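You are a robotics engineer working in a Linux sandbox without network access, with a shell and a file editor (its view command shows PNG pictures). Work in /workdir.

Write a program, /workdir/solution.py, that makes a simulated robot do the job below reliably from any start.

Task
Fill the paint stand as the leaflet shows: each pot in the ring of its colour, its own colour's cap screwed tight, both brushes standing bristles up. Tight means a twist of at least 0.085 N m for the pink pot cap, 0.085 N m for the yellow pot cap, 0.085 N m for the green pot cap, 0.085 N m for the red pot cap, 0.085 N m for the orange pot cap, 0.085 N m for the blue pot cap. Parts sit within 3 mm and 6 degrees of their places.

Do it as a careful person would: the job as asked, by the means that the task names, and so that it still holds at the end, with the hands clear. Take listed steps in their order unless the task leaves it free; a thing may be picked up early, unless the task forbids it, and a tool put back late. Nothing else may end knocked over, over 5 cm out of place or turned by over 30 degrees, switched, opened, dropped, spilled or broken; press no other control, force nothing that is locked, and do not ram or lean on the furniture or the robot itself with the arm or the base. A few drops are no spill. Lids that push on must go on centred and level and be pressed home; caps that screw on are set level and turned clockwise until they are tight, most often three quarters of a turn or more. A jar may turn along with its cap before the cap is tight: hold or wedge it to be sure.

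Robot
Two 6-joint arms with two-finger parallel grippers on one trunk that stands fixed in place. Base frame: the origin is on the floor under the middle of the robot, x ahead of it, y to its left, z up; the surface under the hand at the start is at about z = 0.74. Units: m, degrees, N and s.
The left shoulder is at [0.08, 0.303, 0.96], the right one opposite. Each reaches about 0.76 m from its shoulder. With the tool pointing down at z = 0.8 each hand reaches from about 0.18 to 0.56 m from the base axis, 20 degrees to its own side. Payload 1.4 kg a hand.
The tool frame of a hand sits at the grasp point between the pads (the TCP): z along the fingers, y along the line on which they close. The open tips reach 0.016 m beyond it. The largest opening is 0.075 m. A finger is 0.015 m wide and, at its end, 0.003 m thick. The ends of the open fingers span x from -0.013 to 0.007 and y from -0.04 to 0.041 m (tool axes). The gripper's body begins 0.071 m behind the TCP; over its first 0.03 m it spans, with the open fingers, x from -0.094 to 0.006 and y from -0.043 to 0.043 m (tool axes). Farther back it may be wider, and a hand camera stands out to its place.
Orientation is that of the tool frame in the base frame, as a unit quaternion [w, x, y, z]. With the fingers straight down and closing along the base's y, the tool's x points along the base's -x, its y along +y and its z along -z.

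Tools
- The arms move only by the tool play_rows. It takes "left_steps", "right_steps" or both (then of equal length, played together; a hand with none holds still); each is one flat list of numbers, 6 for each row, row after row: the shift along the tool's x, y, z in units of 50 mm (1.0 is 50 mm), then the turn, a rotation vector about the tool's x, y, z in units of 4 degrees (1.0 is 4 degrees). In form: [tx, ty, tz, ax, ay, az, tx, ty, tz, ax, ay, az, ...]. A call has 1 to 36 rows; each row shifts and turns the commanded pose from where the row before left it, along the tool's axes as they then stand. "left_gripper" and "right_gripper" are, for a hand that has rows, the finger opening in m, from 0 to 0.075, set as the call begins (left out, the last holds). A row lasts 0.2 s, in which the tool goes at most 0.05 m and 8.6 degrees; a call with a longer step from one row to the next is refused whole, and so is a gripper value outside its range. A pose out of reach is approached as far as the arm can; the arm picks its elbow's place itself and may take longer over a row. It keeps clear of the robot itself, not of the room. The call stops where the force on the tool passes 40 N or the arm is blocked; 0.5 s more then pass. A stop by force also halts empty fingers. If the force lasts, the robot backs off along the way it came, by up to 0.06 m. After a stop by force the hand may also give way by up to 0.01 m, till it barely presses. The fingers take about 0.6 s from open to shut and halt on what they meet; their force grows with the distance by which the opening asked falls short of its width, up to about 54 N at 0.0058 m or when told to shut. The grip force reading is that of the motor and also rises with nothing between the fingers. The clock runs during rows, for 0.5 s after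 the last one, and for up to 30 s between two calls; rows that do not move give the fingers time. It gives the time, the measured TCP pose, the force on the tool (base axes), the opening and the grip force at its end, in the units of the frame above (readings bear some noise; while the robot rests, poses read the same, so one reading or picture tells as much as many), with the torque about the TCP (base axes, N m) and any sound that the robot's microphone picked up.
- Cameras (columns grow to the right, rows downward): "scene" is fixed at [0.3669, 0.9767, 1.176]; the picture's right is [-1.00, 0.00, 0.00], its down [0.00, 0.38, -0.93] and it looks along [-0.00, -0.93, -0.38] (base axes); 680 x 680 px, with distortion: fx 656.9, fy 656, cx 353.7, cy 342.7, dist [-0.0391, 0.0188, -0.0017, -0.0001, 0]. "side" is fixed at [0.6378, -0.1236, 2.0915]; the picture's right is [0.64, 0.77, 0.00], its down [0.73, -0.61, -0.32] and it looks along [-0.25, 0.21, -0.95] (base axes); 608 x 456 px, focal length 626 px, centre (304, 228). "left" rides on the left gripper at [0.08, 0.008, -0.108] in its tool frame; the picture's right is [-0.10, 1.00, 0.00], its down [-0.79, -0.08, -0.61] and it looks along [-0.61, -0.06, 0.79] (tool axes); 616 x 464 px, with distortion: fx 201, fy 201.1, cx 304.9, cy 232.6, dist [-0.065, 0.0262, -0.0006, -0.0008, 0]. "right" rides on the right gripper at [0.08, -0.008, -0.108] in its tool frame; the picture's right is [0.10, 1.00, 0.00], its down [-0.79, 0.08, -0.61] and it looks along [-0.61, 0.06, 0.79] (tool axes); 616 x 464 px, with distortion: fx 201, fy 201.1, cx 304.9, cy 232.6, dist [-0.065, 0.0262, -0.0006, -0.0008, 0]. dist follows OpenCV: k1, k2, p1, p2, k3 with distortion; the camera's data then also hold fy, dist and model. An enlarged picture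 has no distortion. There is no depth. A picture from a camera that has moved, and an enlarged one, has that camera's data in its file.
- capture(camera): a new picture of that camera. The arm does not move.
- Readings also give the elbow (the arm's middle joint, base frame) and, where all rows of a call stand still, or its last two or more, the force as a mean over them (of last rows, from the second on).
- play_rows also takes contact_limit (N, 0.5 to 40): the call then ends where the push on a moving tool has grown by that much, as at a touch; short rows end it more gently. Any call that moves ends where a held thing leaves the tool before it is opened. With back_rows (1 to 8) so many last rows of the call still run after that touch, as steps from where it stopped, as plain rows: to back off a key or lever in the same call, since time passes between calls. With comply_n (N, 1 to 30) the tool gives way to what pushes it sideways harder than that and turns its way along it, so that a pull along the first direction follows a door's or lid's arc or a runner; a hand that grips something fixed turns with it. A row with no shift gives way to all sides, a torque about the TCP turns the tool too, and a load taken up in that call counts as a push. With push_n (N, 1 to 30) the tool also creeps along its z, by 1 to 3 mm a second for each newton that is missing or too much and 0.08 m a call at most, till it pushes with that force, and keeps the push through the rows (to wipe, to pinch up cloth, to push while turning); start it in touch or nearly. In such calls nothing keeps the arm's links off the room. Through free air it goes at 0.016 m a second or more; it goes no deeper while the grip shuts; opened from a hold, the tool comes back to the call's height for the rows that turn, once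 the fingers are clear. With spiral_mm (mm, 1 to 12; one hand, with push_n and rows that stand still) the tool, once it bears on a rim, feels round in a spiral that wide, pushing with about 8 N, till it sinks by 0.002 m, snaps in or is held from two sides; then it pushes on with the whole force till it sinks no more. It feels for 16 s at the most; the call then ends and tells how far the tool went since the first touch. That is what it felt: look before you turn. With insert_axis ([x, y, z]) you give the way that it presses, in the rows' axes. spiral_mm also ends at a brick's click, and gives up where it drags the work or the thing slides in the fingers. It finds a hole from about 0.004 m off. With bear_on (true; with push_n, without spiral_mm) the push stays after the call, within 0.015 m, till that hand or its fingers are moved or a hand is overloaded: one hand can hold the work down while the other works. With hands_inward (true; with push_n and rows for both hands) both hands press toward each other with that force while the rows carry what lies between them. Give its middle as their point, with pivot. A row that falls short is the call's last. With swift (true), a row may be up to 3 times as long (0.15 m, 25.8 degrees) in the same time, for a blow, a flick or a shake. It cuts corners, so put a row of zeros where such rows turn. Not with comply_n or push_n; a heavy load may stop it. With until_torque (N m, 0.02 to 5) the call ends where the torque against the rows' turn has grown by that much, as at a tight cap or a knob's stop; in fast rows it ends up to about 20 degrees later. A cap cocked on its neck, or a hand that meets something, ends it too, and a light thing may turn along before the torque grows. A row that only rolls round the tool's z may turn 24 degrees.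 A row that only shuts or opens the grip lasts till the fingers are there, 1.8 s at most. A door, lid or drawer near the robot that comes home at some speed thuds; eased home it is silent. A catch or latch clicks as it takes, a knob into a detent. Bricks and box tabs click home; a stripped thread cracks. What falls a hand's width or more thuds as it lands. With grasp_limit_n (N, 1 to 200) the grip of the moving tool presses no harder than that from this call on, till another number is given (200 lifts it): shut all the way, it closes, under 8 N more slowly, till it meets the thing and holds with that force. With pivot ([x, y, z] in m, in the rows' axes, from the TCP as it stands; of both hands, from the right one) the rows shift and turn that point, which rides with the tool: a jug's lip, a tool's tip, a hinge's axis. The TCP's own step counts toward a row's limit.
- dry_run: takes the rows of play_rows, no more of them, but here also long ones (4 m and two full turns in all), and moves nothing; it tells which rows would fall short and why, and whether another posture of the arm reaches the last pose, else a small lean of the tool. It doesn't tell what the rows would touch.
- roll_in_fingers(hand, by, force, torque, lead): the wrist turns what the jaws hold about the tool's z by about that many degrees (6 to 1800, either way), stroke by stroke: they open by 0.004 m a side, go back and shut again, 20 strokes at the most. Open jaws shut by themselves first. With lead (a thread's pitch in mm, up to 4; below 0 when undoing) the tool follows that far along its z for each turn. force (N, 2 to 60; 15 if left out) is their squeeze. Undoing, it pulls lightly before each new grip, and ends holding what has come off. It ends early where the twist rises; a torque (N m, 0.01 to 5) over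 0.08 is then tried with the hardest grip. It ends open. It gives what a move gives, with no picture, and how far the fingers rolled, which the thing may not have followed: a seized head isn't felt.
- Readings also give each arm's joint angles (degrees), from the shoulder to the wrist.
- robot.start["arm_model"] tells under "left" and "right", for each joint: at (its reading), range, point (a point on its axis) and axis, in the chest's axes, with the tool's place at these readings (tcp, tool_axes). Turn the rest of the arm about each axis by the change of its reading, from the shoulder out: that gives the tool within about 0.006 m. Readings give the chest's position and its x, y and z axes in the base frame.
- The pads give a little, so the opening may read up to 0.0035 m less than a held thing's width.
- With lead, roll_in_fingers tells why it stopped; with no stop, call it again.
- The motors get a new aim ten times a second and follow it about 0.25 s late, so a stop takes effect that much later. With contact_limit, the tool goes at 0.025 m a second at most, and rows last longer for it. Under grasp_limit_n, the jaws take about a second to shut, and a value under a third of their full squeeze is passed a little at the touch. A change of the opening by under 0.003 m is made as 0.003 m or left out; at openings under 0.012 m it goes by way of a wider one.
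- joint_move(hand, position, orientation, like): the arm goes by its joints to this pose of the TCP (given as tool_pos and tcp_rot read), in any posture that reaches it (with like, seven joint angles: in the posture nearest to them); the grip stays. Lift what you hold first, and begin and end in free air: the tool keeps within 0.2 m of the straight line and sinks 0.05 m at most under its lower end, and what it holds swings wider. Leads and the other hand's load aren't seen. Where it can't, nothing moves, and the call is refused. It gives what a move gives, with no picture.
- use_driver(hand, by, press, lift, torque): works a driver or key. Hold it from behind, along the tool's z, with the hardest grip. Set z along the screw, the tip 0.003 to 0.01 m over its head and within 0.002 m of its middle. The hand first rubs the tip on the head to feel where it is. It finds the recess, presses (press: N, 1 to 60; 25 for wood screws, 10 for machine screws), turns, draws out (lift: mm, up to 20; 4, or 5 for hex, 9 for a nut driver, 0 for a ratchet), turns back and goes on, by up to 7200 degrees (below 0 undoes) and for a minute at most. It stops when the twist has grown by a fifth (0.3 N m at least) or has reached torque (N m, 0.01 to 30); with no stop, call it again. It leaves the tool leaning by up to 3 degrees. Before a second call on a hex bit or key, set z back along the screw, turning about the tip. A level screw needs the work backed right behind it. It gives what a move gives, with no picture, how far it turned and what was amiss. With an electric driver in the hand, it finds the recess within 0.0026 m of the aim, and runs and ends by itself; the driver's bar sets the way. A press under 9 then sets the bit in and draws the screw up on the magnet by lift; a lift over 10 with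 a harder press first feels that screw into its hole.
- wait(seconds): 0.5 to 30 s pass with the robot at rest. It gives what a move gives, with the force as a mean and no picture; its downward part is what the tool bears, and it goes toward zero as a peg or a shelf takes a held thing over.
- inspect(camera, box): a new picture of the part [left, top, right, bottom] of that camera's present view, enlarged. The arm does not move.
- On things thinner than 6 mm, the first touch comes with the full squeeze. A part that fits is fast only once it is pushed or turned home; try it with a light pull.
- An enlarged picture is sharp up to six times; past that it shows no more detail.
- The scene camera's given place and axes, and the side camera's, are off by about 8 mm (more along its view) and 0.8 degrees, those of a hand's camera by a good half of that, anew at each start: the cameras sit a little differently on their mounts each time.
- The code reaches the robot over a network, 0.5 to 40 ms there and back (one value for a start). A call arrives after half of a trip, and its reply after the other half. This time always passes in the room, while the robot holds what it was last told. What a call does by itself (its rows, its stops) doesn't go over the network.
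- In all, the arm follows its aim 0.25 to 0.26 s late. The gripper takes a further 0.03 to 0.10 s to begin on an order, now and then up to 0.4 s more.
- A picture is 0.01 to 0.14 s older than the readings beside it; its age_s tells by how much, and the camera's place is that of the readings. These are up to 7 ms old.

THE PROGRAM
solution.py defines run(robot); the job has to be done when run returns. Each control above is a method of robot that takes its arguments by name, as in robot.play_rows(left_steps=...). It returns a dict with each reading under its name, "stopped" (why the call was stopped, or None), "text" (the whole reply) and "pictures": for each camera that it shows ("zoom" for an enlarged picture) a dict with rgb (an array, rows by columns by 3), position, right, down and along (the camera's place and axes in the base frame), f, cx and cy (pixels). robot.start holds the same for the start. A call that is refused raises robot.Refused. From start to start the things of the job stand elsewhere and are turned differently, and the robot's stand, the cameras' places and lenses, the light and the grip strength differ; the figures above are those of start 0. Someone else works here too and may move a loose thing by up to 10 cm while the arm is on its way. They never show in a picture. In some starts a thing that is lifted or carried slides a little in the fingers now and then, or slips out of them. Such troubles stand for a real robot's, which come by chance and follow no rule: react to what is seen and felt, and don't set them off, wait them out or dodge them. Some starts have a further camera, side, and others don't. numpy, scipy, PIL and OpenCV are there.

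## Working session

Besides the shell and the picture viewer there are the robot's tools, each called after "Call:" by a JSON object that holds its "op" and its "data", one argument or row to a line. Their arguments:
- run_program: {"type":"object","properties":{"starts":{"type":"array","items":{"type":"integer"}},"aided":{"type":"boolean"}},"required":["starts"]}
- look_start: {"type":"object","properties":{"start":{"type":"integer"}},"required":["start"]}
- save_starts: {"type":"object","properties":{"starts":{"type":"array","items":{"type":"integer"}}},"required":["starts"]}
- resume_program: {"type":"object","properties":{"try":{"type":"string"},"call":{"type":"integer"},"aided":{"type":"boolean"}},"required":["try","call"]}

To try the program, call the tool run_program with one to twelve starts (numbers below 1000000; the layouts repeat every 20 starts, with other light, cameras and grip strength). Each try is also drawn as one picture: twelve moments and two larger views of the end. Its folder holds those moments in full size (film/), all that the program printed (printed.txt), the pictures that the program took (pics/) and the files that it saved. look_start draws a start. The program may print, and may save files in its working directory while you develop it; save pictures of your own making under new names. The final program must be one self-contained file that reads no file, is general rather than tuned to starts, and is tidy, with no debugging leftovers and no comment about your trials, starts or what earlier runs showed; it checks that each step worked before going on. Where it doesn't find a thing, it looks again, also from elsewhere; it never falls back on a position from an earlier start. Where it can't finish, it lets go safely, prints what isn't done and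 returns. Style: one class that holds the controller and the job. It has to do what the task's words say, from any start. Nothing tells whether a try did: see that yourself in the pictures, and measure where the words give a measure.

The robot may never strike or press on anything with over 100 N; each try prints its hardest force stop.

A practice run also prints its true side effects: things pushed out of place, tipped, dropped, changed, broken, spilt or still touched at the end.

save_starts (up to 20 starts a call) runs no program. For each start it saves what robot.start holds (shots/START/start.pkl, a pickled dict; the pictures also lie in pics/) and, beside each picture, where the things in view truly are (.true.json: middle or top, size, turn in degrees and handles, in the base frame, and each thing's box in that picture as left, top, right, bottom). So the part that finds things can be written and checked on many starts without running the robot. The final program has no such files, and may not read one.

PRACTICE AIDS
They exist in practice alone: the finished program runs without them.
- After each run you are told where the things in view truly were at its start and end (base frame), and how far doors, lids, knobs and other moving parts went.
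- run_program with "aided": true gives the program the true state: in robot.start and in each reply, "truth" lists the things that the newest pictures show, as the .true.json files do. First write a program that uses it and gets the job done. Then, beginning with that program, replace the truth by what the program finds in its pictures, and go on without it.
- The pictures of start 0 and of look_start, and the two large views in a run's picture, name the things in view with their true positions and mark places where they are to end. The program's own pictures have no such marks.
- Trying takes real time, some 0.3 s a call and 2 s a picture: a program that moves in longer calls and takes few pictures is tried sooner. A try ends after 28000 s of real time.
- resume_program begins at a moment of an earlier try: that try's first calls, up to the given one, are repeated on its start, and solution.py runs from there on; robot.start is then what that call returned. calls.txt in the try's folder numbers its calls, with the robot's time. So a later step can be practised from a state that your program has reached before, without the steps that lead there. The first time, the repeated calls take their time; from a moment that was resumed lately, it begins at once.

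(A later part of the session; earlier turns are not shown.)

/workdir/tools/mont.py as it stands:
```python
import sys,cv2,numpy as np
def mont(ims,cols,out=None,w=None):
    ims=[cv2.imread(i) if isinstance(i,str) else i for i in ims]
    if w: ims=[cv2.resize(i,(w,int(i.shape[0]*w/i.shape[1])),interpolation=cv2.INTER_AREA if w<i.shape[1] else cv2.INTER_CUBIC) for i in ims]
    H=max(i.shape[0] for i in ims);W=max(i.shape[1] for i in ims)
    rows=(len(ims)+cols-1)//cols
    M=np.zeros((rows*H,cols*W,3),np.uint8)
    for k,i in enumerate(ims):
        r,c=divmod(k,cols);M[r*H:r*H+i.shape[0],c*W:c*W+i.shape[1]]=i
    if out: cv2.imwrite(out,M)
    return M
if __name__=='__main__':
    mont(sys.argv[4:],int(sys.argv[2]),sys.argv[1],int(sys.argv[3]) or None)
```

View /workdir/v/side_a.png

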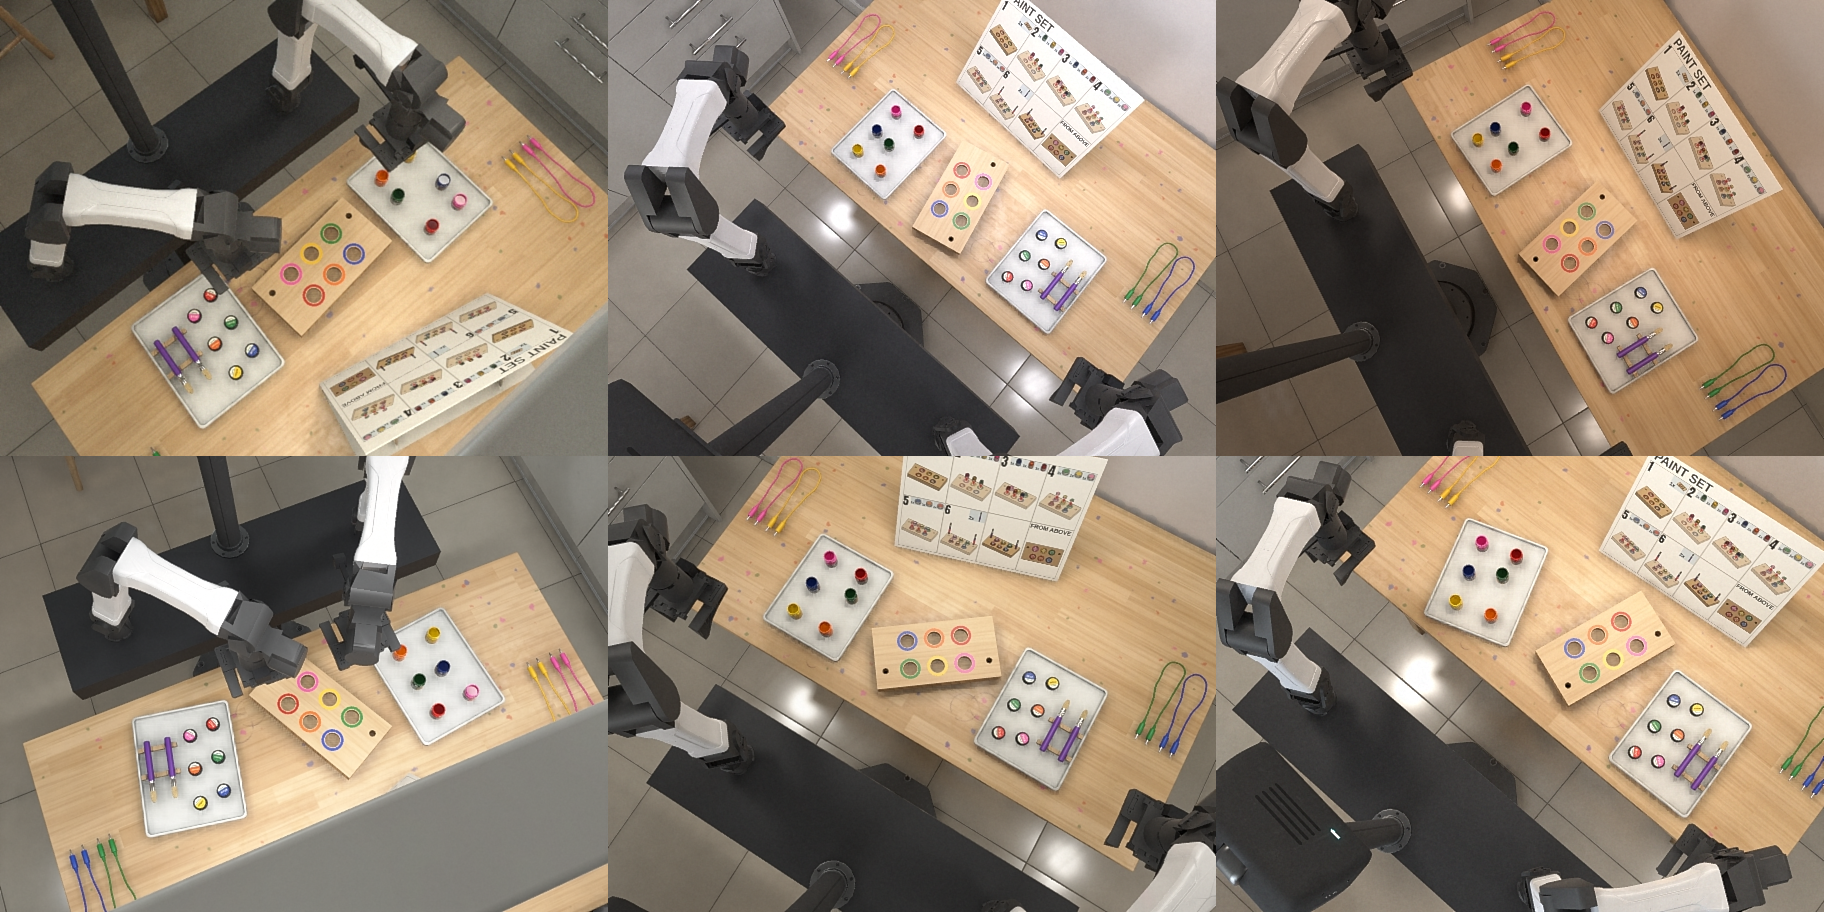

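View /workdir/v/scene_a.png

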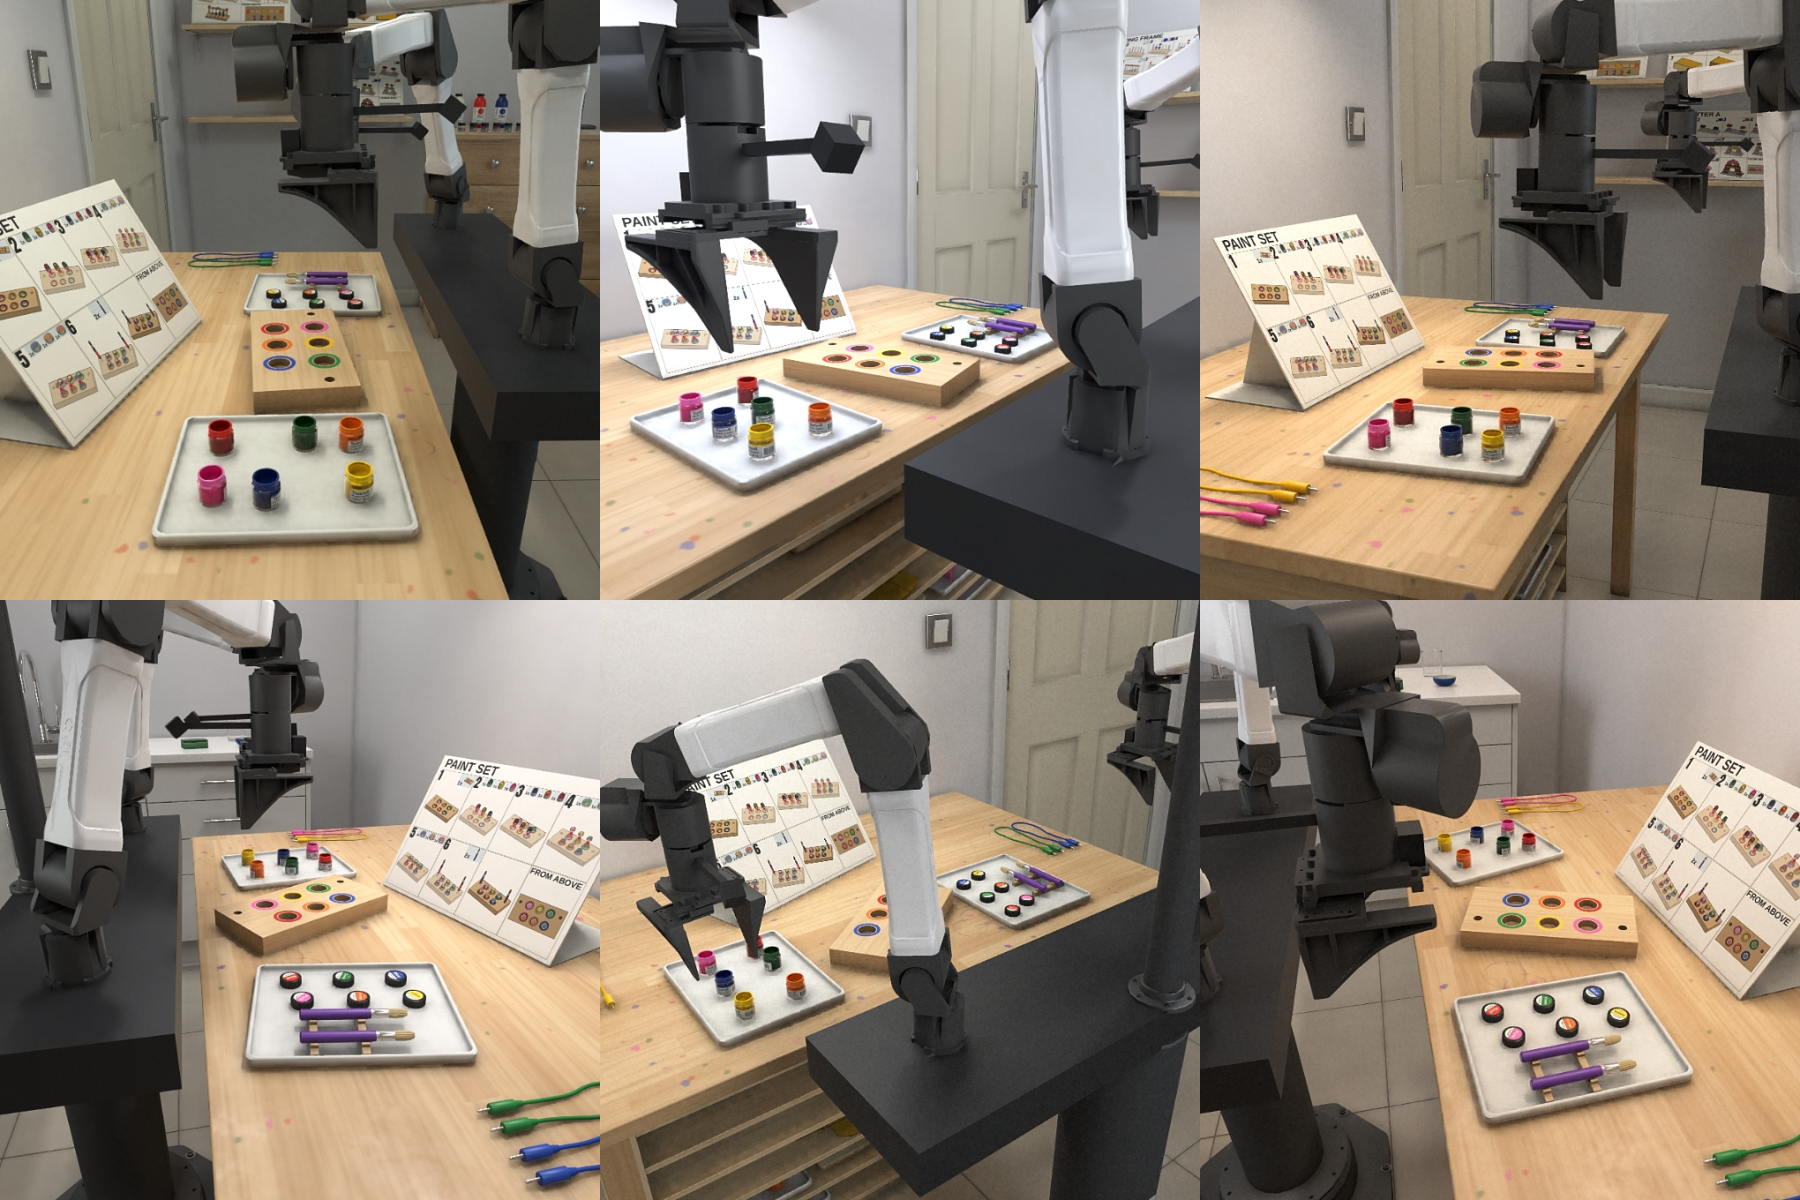

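```bash
cd /workdir; cat > solution.py <<'E'
import numpy as np, cv2
def run(robot):
    for n,(cam,box) in enumerate([('scene',[420,160,680,420]),('scene',[90,400,370,560]),('scene',[90,300,340,400]),('scene',[110,260,290,340]),('scene',[0,130,280,380])]):
        r=robot.inspect(camera=cam,box=box)
        print(r['text'][:300]); print({k:(v.shape if k=='rgb' else v) for k,v in r['pictures']['zoom'].items()})
    print([k for k in dir(robot) if not k.startswith('_')])
    print(robot.start.get('truth'))
E
```

```text
(no output)
```

Call:
{"op": "run_program", "data": {
  "starts": [3],
  "aided": true
}}

```text
start 3: the program ran to its end; ended at 0 s after 5 calls; force stops 0; side effects: none; picture: runs/002_start3/film.png
truly, at the start (base frame, m): paint stand middle [0.381, 0.043, 0.757], turned 27.0 degrees; pink paint pot middle [0.471, 0.377, 0.763], turned -34.0 degrees; yellow paint pot middle [0.312, 0.359, 0.763], turned -134.0 degrees; green paint pot middle [0.402, 0.279, 0.763], turned -59.0 degrees; red paint pot middle [0.481, 0.287, 0.763], turned -9.0 degrees; orange paint pot middle [0.322, 0.27, 0.763], turned -109.0 degrees; blue paint pot middle [0.395, 0.343, 0.763], turned 39.0 degrees; chubby brush middle [0.371, -0.305, 0.762], turned -101.0 degrees; chubby brush middle [0.362, -0.35, 0.762], turned -101.0 degrees; pink pot cap middle [0.318, -0.245, 0.751], turned -141.0 degrees; yellow pot cap middle [0.467, -0.274, 0.751], turned -61.0 degrees; green pot cap middle [0.387, -0.203, 0.751], turned -121.0 degrees; red pot cap middle [0.312, -0.189, 0.751], turned -161.0 degrees; orange pot cap middle [0.392, -0.259, 0.751], turned -101.0 degrees; blue pot cap middle [0.461, -0.218, 0.751], turned -81.0 degrees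; pot tray middle [0.397, 0.323, 0.747], turned -84.0 degrees
truly, at the end (base frame, m): paint stand middle [0.381, 0.043, 0.757], turned 27.0 degrees; pink paint pot middle [0.471, 0.377, 0.763], turned -34.0 degrees; yellow paint pot middle [0.312, 0.359, 0.763], turned -134.0 degrees; green paint pot middle [0.402, 0.279, 0.763], turned -59.0 degrees; red paint pot middle [0.481, 0.287, 0.763], turned -9.0 degrees; orange paint pot middle [0.322, 0.27, 0.763], turned -109.0 degrees; blue paint pot middle [0.395, 0.343, 0.763], turned 39.0 degrees; chubby brush middle [0.371, -0.305, 0.762], turned -101.0 degrees; chubby brush middle [0.362, -0.35, 0.762], turned -101.0 degrees; pink pot cap middle [0.318, -0.245, 0.751], turned -141.0 degrees; yellow pot cap middle [0.467, -0.274, 0.751], turned -61.0 degrees; green pot cap middle [0.387, -0.203, 0.751], turned -121.0 degrees; red pot cap middle [0.312, -0.189, 0.751], turned -161.0 degrees; orange pot cap middle [0.392, -0.259, 0.751], turned -101.0 degrees; blue pot cap middle [0.461, -0.218, 0.751], turned -81.0 degrees; pot tray middle [0.397, 0.323, 0.747], turned -84.0 degrees
898, -0.917 ]), 'along': array([ 0.1939,  0.8963, -0.3988]), 'f': 1444.1, 'cx': 856.1, 'cy': 551.5, 'age_s': 0.096, 'rgb': (680, 680, 3)}
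['Refused', 'start']
[{'name': 'paint stand', 'centre': [0.381, 0.043, 0.757], 'size': [0.29, 0.15, 0.034], 'yaw': 27.0, 'tilt': 0, 'foot_top_z': [0.74, 0.774]}, {'name': 'pink paint pot', 'centre': [0.471, 0.377, 0.763], 'size': [0.032, 0.032, 0.036], 'yaw': -34.0, 'tilt': 0, 'foot_top_z': [0.745, 0.781]}, {'name': 'yellow paint pot', 'centre': [0.312, 0.359, 0.763], 'size': [0.032, 0.032, 0.036], 'yaw': -134.0, 'tilt': 0, 'foot_top_z': [0.745, 0.781]}, {'name': 'green paint pot', 'centre': [0.402, 0.279, 0.763], 'size': [0.032, 0.032, 0.036], 'yaw': -59.0, 'tilt': 0, 'foot_top_z': [0.745, 0.781]}, {'name': 'red paint pot', 'centre': [0.481, 0.287, 0.763], 'size': [0.032, 0.032, 0.036], 'yaw': -9.0, 'tilt': 0, 'foot_top_z': [0.745, 0.781]}, {'name': 'orange paint pot', 'centre': [0.322, 0.27, 0.763], 'size': [0.032, 0.032, 0.036], 'yaw': -109.0, 'tilt': 0, 'foot_top_z': [0.745, 0.781]}, {'name': 'blue paint pot', 'centre': [0.395, 0.343, 0.763], 'size': [0.032, 0.032, 0.036], 'yaw': 39.0, 'tilt': 0, 'foot_top_z': [0.745, 0.781]}, {'name': 'chubby brush', 'centre': [0.371, -0.305, 0.762], 'size': [0.014, 0.014, 0.136], 'yaw': -101.0, 'tilt': 90, 'foot_top_z': [0.754, 0.77]}, {'name': 'chubby brush', 'centre': [0.362, -0.35, 0.762], 'size': [0.014, 0.014, 0.136], 'yaw': -101.0, 'tilt': 90, 'foot_top_z': [0.754, 0.77]}, {'name': 'pink pot cap', 'centre': [0.318, -0.245, 0.751], 'size': [0.032, 0.032, 0.012], 'yaw': -141.0, 'tilt': 0, 'foot_top_z': [0.745, 0.757]}, {'name': 'yellow pot cap', 'centre': [0.467, -0.274, 0.751], 'size': [0.032, 0.032, 0.012], 'yaw': -61.0, 'tilt': 0, 'foot_top_z': [0.745, 0.757]}, {'name': 'green pot cap', 'centre': [0.387, -0.203, 0.751], 'size': [0.032, 0.032, 0.012], 'yaw': -121.0, 'tilt': 0, 'foot_top_z': [0.745, 0.757]}, {'name': 'red pot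 cap', 'centre': [0.312, -0.189, 0.751], 'size': [0.032, 0.032, 0.012], 'yaw': -161.0, 'tilt': 0, 'foot_top_z': [0.745, 0.757]}, {'name': 'orange pot cap', 'centre': [0.392, -0.259, 0.751], 'size': [0.032, 0.032, 0.012], 'yaw': -101.0, 'tilt': 0, 'foot_top_z': [0.745, 0.757]}, {'name': 'blue pot cap', 'centre': [0.461, -0.218, 0.751], 'size': [0.032, 0.032, 0.012], 'yaw': -81.0, 'tilt': 0, 'foot_top_z': [0.745, 0.757]}, {'name': 'pot tray', 'centre': [0.397, 0.323, 0.747], 'size': [0.22, 0.27, 0.015], 'yaw': -84.0, 'tilt': 0, 'foot_top_z': [0.74, 0.755]}]
```

```bash
cd /workdir; ls -R runs/002_start3; cat runs/002_start3/calls.txt; head -c 1500 runs/002_start3/printed.txt; python3 tools/mont.py v/a.png 2 0 $(ls runs/002_start3/pics/*zoom*.png | head -4)
```

```text
runs/002_start3:
calls.txt
film
film.png
pics
printed.txt
solution.py

runs/002_start3/film:
00_0s.png
01_0s.png
02_0s.png
03_0s.png
04_0s.png
05_0s.png
06_0s.png
07_0s.png
08_0s.png
09_0s.png
10_0s.png
11_0s.png

runs/002_start3/pics:
000_left.json
000_left.png
000_right.json
000_right.png
000_scene.json
000_scene.png
000_side.json
000_side.png
001_zoom.json
001_zoom.png
002_zoom.json
002_zoom.png
003_zoom.json
003_zoom.png
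004_zoom.json
004_zoom.png
005_zoom.json
005_zoom.png
1 0.1 s inspect
2 0.1 s inspect
3 0.1 s inspect
4 0.2 s inspect
5 0.2 s inspect
2.58 times; it has an f, cx and cy of its own
{'position': array([ 0.1966, -0.8333,  1.1551]), 'right': array([ 0.9774, -0.2114,  0.    ]), 'down': array([-0.0843, -0.3898, -0.917 ]), 'along': array([ 0.1939,  0.8963, -0.3988]), 'f': 1558.5, 'cx': -171.1, 'cy': 476.6, 'age_s': 0.1, 'rgb': (680, 680, 3)}
2.40 times; it has an f, cx and cy of its own
{'position': array([ 0.1966, -0.8333,  1.1551]), 'right': array([ 0.9774, -0.2114,  0.    ]), 'down': array([-0.0843, -0.3898, -0.917 ]), 'along': array([ 0.1939,  0.8963, -0.3988]), 'f': 1451.6, 'cx': 640.6, 'cy': 6.2, 'age_s': 0.106, 'rgb': (680, 680, 3)}
2.70 times; it has an f, cx and cy of its own
{'position': array([ 0.1966, -0.8333,  1.1551]), 'right': array([ 0.9774, -0.2114,  0.    ]), 'down': array([-0.0843, -0.3898, -0.917 ]), 'along': array([ 0.1939,  0.8963, -0.3988]), 'f': 1631.8, 'cx': 716.9, 'cy': 319.5, 'age_s': 0.103, 'rgb': (680, 680, 3)}
3.75 times; it has an f, cx and cy of its own
{'position': array([ 0.1966, -0.8333,  1.1551]), 'right': array([ 0.9774, -0.2114,  0.    ]), 'down': array([-0.0843, -0.3898, -0.917 ]), 'along': array([ 0.1939,  0.8963, -0.3988]), 'f': 2264.9, 'cx': 918.5, 'cy': 500.4, 'age_s': 0.11, 'rgb': (680, 680, 3)}
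2.39 times; it has an f, cx and cy of its own
{'position': array([ 0.1966, -0.8333,  1.1551]), 'right': array([ 0.9774, -0.2114,  0.    ]), 'down': array([-0.0843, -0.3898, -0.917 ]), 'along': array([ 0.1939,  0.8963, -0.3988]), 'f': 1444.1, 'cx': 856.1, 'cy': 551.5, 'age_s': 0.0
```

View /workdir/v/a.png

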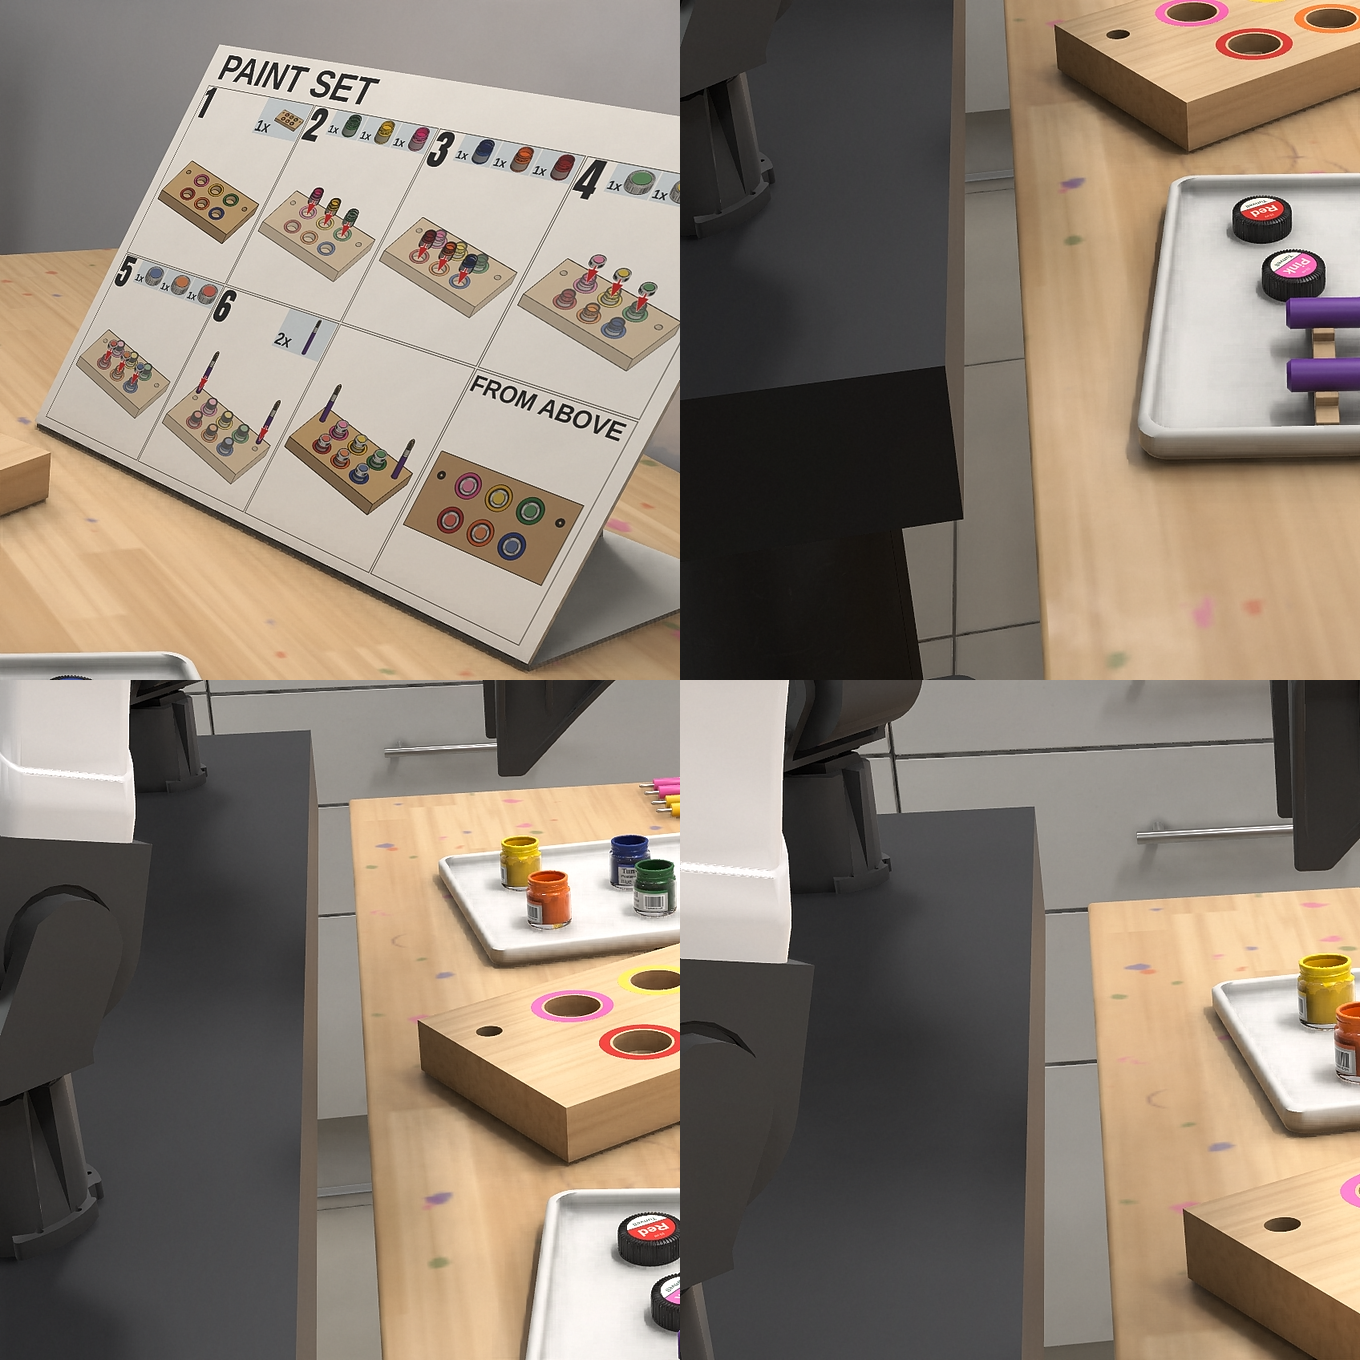

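```bash
cd /workdir
cat > tools/kin.py <<'E'
import numpy as np, pickle, json, glob
from scipy.spatial.transform import Rotation as Rot
J=[0,1,3,4,5,6]
def rv(v): return Rot.from_rotvec(v).as_matrix()
class Arm:
    def __init__(s,start,side):
        m=start['arm_model'][side]
        s.q0=np.radians(m['at'])[J]; s.lim=np.radians(m['range'])[J]
        C=np.array(start['chest axes']).T; c=np.array(start['chest position'])
        s.pt=np.array(m['point'])[J]@C.T+c; s.ax=np.array(m['axis'])[J]@C.T
        s.ax/=np.linalg.norm(s.ax,axis=1)[:,None]
        s.p0=C@m['tcp']+c; s.R0=Rot.from_matrix(C@np.array(m['tool_axes']).T).as_matrix()
    def fk(s,q,jac=False):
        R=np.eye(3);t=np.zeros(3);A=[];P=[]
        for i in range(6):
            A.append(R@s.ax[i]);P.append(R@s.pt[i]+t)
            r=rv(s.ax[i]*(q[i]-s.q0[i])); t=R@(s.pt[i]-r@s.pt[i])+t; R=R@r
        p=R@s.p0+t
        if jac:
            A=np.array(A);P=np.array(P)
            return p,R@s.R0,np.vstack([np.cross(A,p-P).T,A.T]),P
        return p,R@s.R0
    def ik(s,p,R,q=None,n=60):
        q=s.q0.copy() if q is None else q.copy()
        for _ in range(n):
            pp,RR,Jm,_=s.fk(q,True)
            e=np.r_[p-pp,0.2*Rot.from_matrix(R@RR.T).as_rotvec()]
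            if np.linalg.norm(e)<1e-5: break
            Jm[3:]*=0.2
            d=Jm.T@np.linalg.solve(Jm@Jm.T+1e-5*np.eye(6),e)
            d*=min(1,0.4/np.abs(d).max())
            q=np.clip(q+d,s.lim[:,0],s.lim[:,1])
        return q,np.linalg.norm(e)
def load(s): return pickle.load(open(f'/workdir/shots/{s}/start.pkl','rb'))
def truth(s):
    T={}
    for f in glob.glob(f'/workdir/shots/{s}/pics/*.true.json'):
        for t in json.load(open(f))['things']: T[(t['name'],tuple(t['centre']))]=t
    return list(T.values())
E
cat > /tmp/a.py <<'E'
import sys; sys.path.insert(0,'/workdir/tools')
from kin import *
np.set_printoptions(precision=4,suppress=True,linewidth=150)
for s in (0,1,2):
  st=load(s)
  for side in ('left','right'):
    a=Arm(st,side)
    q=np.radians([0,0,90,90,90,0]); p,R,Jm,P=a.fk(q,True)
    print(side,p,R.ravel()); 
    if s==0: print(P); print(Jm[3:].T)
import cv2
# stand geometry from side cameras
for s in (1,2,4,5,9):
    st=load(s); c=st['pictures']['side']; t=[t for t in truth(s) if t['name']=='paint stand'][0]
    y=np.radians(t['yaw']); ex=np.array([np.cos(y),np.sin(y),0]);ey=np.array([-np.sin(y),np.cos(y),0])
    u,v=np.meshgrid(np.arange(-170,170)*1e-3,np.arange(100,-100,-1)*1e-3)
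    X=np.array([*t['centre'][:2],0.774])+u[...,None]*ex+v[...,None]*ey-c['position']
    z=X@c['along']; mx=c['f']*(X@c['right'])/z+c['cx']; my=c['f']*(X@c['down'])/z+c['cy']
    cv2.imwrite(f'/tmp/s{s}.png',cv2.remap(c['rgb'][...,::-1].copy(),mx.astype('f'),my.astype('f'),cv2.INTER_CUBIC))
E
python3 /tmp/a.py; python3 tools/mont.py v/a.png 3 0 /tmp/s{1,2,4,5,9}.png
```

```text
left [0.2807 0.3    1.0438] [-1.     -0.0006  0.     -0.0006  1.      0.     -0.      0.     -1.    ]
[[0.0598 0.2999 0.9192]
 [0.0798 0.3    0.9601]
 [0.0798 0.2999 1.2241]
 [0.3247 0.3    1.2841]
 [0.3642 0.3001 1.2101]
 [0.3248 0.3    1.1748]]
[[ 0.      0.     -1.    ]
 [-0.0005  1.      0.    ]
 [-0.0005  1.     -0.    ]
 [-0.0005  1.     -0.    ]
 [ 1.      0.0005  0.    ]
 [ 0.     -0.      1.    ]]
right [ 0.281  -0.3     1.0438] [-1.     -0.0004  0.0001 -0.0004  1.     -0.0001 -0.0001 -0.0001 -1.    ]
[[ 0.06   -0.3001  0.9192]
 [ 0.08   -0.3     0.9601]
 [ 0.08   -0.3001  1.2241]
 [ 0.325  -0.3     1.2842]
 [ 0.3646 -0.3     1.2102]
 [ 0.325  -0.3     1.1749]]
[[ 0.      0.      1.    ]
 [-0.0003  1.      0.    ]
 [-0.0003  1.      0.    ]
 [-0.0003  1.     -0.    ]
 [-1.     -0.0004 -0.0001]
 [ 0.0001 -0.0001 -1.    ]]
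left [0.2808 0.3001 1.0439] [-1.     -0.0004  0.0001 -0.0004  1.     -0.     -0.0001 -0.     -1.    ]
right [ 0.2811 -0.2999  1.0439] [-1.     -0.0005  0.0002 -0.0005  1.      0.     -0.0002  0.     -1.    ]
left [0.2809 0.3001 1.0438] [-1.     -0.0001  0.0001 -0.0001  1.     -0.     -0.0001 -0.     -1.    ]
right [ 0.2809 -0.2999  1.0438] [-1.      0.     -0.0002  0.      1.     -0.0001  0.0002 -0.0001 -1.    ]
```

View /workdir/v/a.png

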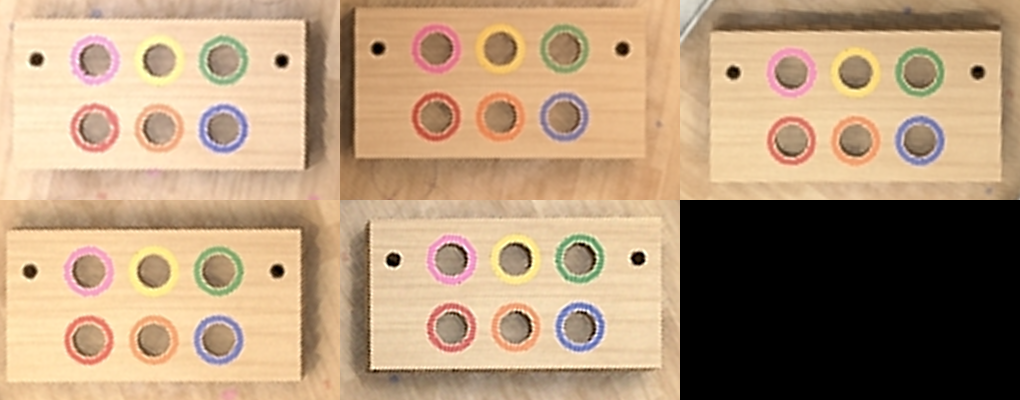

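```bash
cd /workdir; cat > solution.py <<'E'
import numpy as np, cv2, time, os, pickle
from scipy.spatial.transform import Rotation as Rot
np.set_printoptions(precision=4,suppress=True,linewidth=170)
def pose(r,h):
    q=r[h+'_tcp_rot']; return np.array(r[h+'_tool_pos']),Rot.from_quat([*q[1:],q[0]]).as_matrix()
def tool(head,tilt):
    return Rot.from_euler('z',head,degrees=True).as_matrix()@Rot.from_euler('y',180-tilt,degrees=True).as_matrix()
def rows(p0,R0,p1,R1,v=0.03,w=6):
    rv=Rot.from_matrix(R0.T@R1).as_rotvec()
    n=int(max(1,np.ceil(np.linalg.norm(p1-p0)/v),np.ceil(np.degrees(np.linalg.norm(rv))/w)))
    out=[];R=R0
    for i in range(n):
        out+=list(R.T@(p1-p0)/n/0.05)+list(np.degrees(rv)/n/4); R=R@Rot.from_rotvec(rv/n).as_matrix()
    return [float(x) for x in out]
def run(robot):
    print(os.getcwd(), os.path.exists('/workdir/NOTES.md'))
    h='left'; p,R=pose(robot.start,h)
    def go(p1,R1,**k):
        nonlocal p,R
        t=time.time()
        r=robot.play_rows(**{h+'_steps':rows(p,R,np.array(p1),R1)},**k); p,R=np.array(p1),R1
        pm,Rm=pose(r,h)
        print(f"{time.time()-t:.2f}s t={r['time']}",h,p,'err',(pm-p)*1e3,np.degrees(Rot.from_matrix(Rm@R.T).as_rotvec()),r[h+'_contact_force'],r[h+'_torque'],r[h+'_joint angles'],r['stopped'],list(r.get('pictures',{})))
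        return r
    r=go(p,R); print(r['text']); print(list(r))
    go(p,R); go(p,R)
    go([0.33,0.40,0.88],tool(0,0)); go(p,R); go(p,R)
    t=time.time(); r=robot.capture(camera=h); print(time.time()-t, r['text'],list(r))
    for d in ([.001,0,0],)*4+([-.001,0,0],)*6+([0,.001,0],)*4+([0,-.001,0],)*6+([0,0,.001],)*4+([0,0,-.001],)*6:
        go(p+d,R)
    go([0.36,0.14,0.86],tool(-20,0))
    robot.capture(camera=h)
    robot.inspect(camera=h,box=[200,140,440,320])
    go(p,R,left_gripper=0.032); go(p,R)
    robot.inspect(camera=h,box=[200,140,440,320])
    r=go(p,R,left_gripper=0.0); print(r['text'])
    robot.inspect(camera=h,box=[200,140,440,320])
    robot.capture(camera='scene')
    print(robot.dry_run(left_steps=[-8,0,0,0,0,0])['text'])
    h='right'; p,R=pose(robot.start,h)
    go([0.36,-0.18,0.86],tool(0,0))
    robot.capture(camera=h)
    robot.inspect(camera=h,box=[150,100,450,320])
    print(robot.wait(seconds=1)['text'])
E
```

```text
(no output)
```

Call:
{"op": "run_program", "data": {
  "starts": [0],
  "aided": true
}}

```text
start 0: the program ran to its end; ended at 37 s after 51 calls; force stops 0; side effects: none; picture: runs/003_start0/film.png
truly, at the start (base frame, m): paint stand middle [0.387, 0.136, 0.757], turned 97.0 degrees; pink paint pot middle [0.472, 0.471, 0.763], turned -38.0 degrees; yellow paint pot middle [0.312, 0.465, 0.763], turned -138.0 degrees; green paint pot middle [0.373, 0.372, 0.763], turned 10.0 degrees; red paint pot middle [0.476, 0.381, 0.763], turned -13.0 degrees; orange paint pot middle [0.316, 0.375, 0.763], turned -113.0 degrees; blue paint pot middle [0.413, 0.476, 0.763], turned -74.0 degrees; chubby brush middle [0.356, -0.199, 0.762], turned -92.0 degrees; chubby brush middle [0.355, -0.245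, 0.762], turned -92.0 degrees; pink pot cap middle [0.294, -0.148, 0.751], turned -132.0 degrees; yellow pot cap middle [0.446, -0.153, 0.751], turned -52.0 degrees; green pot cap middle [0.356, -0.096, 0.751], turned -112.0 degrees; red pot cap middle [0.28, -0.094, 0.751], turned -152.0 degrees; orange pot cap middle [0.37, -0.15, 0.751], turned -92.0 degrees; blue pot cap middle [0.432, -0.098, 0.751], turned -72.0 degrees; cap tray middle [0.361, -0.164, 0.75], turned -92.0 degrees
truly, at the end (base frame, m): paint stand middle [0.387, 0.136, 0.757], turned 97.0 degrees; pink paint pot middle [0.472, 0.471, 0.763], turned -38.0 degrees; yellow paint pot middle [0.312, 0.465, 0.763], turned -138.0 degrees; green paint pot middle [0.373, 0.372, 0.763], turned 10.0 degrees; red paint pot middle [0.476, 0.381, 0.763], turned -13.0 degrees; orange paint pot middle [0.316, 0.375, 0.763], turned -113.0 degrees; blue paint pot middle [0.413, 0.476, 0.763], turned -74.0 degrees; chubby brush middle [0.356, -0.199, 0.762], turned -92.0 degrees; chubby brush middle [0.355, -0.245, 0.762], turned -92.0 degrees; pink pot cap middle [0.294, -0.148, 0.751], turned -132.0 degrees; yellow pot cap middle [0.446, -0.153, 0.751], turned -52.0 degrees; green pot cap middle [0.356, -0.096, 0.751], turned -112.0 degrees; red pot cap middle [0.28, -0.094, 0.751], turned -152.0 degrees; orange pot cap middle [0.37, -0.15, 0.751], turned -92.0 degrees; blue pot cap middle [0.432, -0.098, 0.751], turned -72.0 degrees; cap tray middle [0.361, -0.164, 0.75], turned -92.0 degrees
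, 96.2, 55.1, 89.8, 6.9] None []
0.72s t=31.4 left [0.36 0.14 0.86] err [0.5 0.4 1.4] [-0.2853 -0.2987 -0.0359] [0.4, 0.6, 0.4] [-0.01, 0.04, -0.04] [27.0, 28.6, 0.0, 96.0, 55.0, 89.9, 7.0] None []
0.75s t=32.2 left [0.36 0.14 0.86] err [0.5 0.4 1.4] [-0.2853 -0.2987 -0.0359] [0.2, 1.1, 0.4] [0.01, 0.02, -0.05] [27.0, 28.6, 0.0, 96.0, 55.0, 89.9, 7.0] None []
0.58s t=33.2 left [0.36 0.14 0.86] err [-0.1  0.9  1.6] [-0.3584 -0.0531 -0.0359] [-0.9, 1.2, 1.0] [0.0, -0.01, 0.04] [26.9, 28.6, 0.0, 96.0, 55.2, 89.8, 7.0] None []
time: 33.2
left_tool_pos: [0.3599, 0.1409, 0.8616]
left_tcp_rot: [0.001, 0.174, 0.985, -0.003]
left_contact_force: [-0.9, 1.2, 1.0]
left_mean force: [-2.02, 1.06, 0.42]
left_torque: [0.0, -0.01, 0.04]
left_width: 0.0
left_finger_force: 36.7
left_joint angles: [26.9, 28.6, 0.0, 96.0, 55.2, 89.8, 7.0]
left_elbow: [0.1911, 0.234, 1.1921]
right_tool_pos: [0.2709, -0.0249, 0.9705]
right_tcp_rot: [-0.001, -0.002, 1.0, 0.004]
right_contact_force: [0.1, -1.3, 0.5]
right_mean force: [-0.17, -0.39, -0.09]
right_torque: [0.02, -0.01, -0.04]
right_width: 0.0749
right_finger_force: 0.1
right_joint angles: [47.0, 22.7, 0.0, 79.4, 77.5, 89.6, 46.8]
right_elbow: [0.1433, -0.2111, 1.2041]
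left joints allow a turn about the tool's z of: [40.0, -110.0]
chest position: [-0.0001, -0.0001, 0.9601]
chest axes: [[1.0, 0.0, 0.0], [0.0, 1.0, 0.0], [0.0, 0.0, 1.0]]
left hand would fall short: row 1 (row 1: joint 4 at its end (1 is at the shoulder); short by 0.266 m and 0.0 degrees; no clear posture reaches the last pose from here)
1.28s t=35.4 right [ 0.36 -0.18  0.86] err [1.6 0.8 5.7] [ 0.3438 -0.573   0.    ] [-0.1, 1.6, 1.7] [-0.09, 0.07, -0.03] [19.2, 24.5, 0.0, 101.2, 53.7, 89.9, 19.2] None []
time: 37.1
left_tool_pos: [0.3599, 0.1408, 0.8616]
left_tcp_rot: [0.001, 0.174, 0.985, -0.003]
left_contact_force: [-1.6, 1.0, 1.0]
left_mean force: [-1.56, 1.01, 0.03]
left_torque: [0.02, 0.0, 0.0]
left_width: 0.0
left_finger_force: 37.0
left_joint angles: [26.9, 28.6, 0.0, 96.0, 55.2, 89.8, 7.0]
left_elbow: [0.1911, 0.234, 1.1921]
right_tool_pos: [0.3616, -0.1793, 0.8657]
right_tcp_rot: [0.005, 0.0, 1.0, 0.003]
right_contact_force: [-0.1, 0.9, 1.3]
right_mean force: [-0.45, 0.19, 1.75]
right_torque: [-0.03, 0.03, -0.03]
right_width: 0.0749
right_finger_force: 0.1
right_joint angles: [19.2, 24.5, 0.0, 101.2, 53.7, 90.0, 19.2]
right_elbow: [0.182, -0.257, 1.2001]
chest position: [-0.0001, -0.0001, 0.9601]
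chest axes: [[1.0, 0.0, 0.0], [0.0, 1.0, 0.0], [0.0, 0.0, 1.0]]
```

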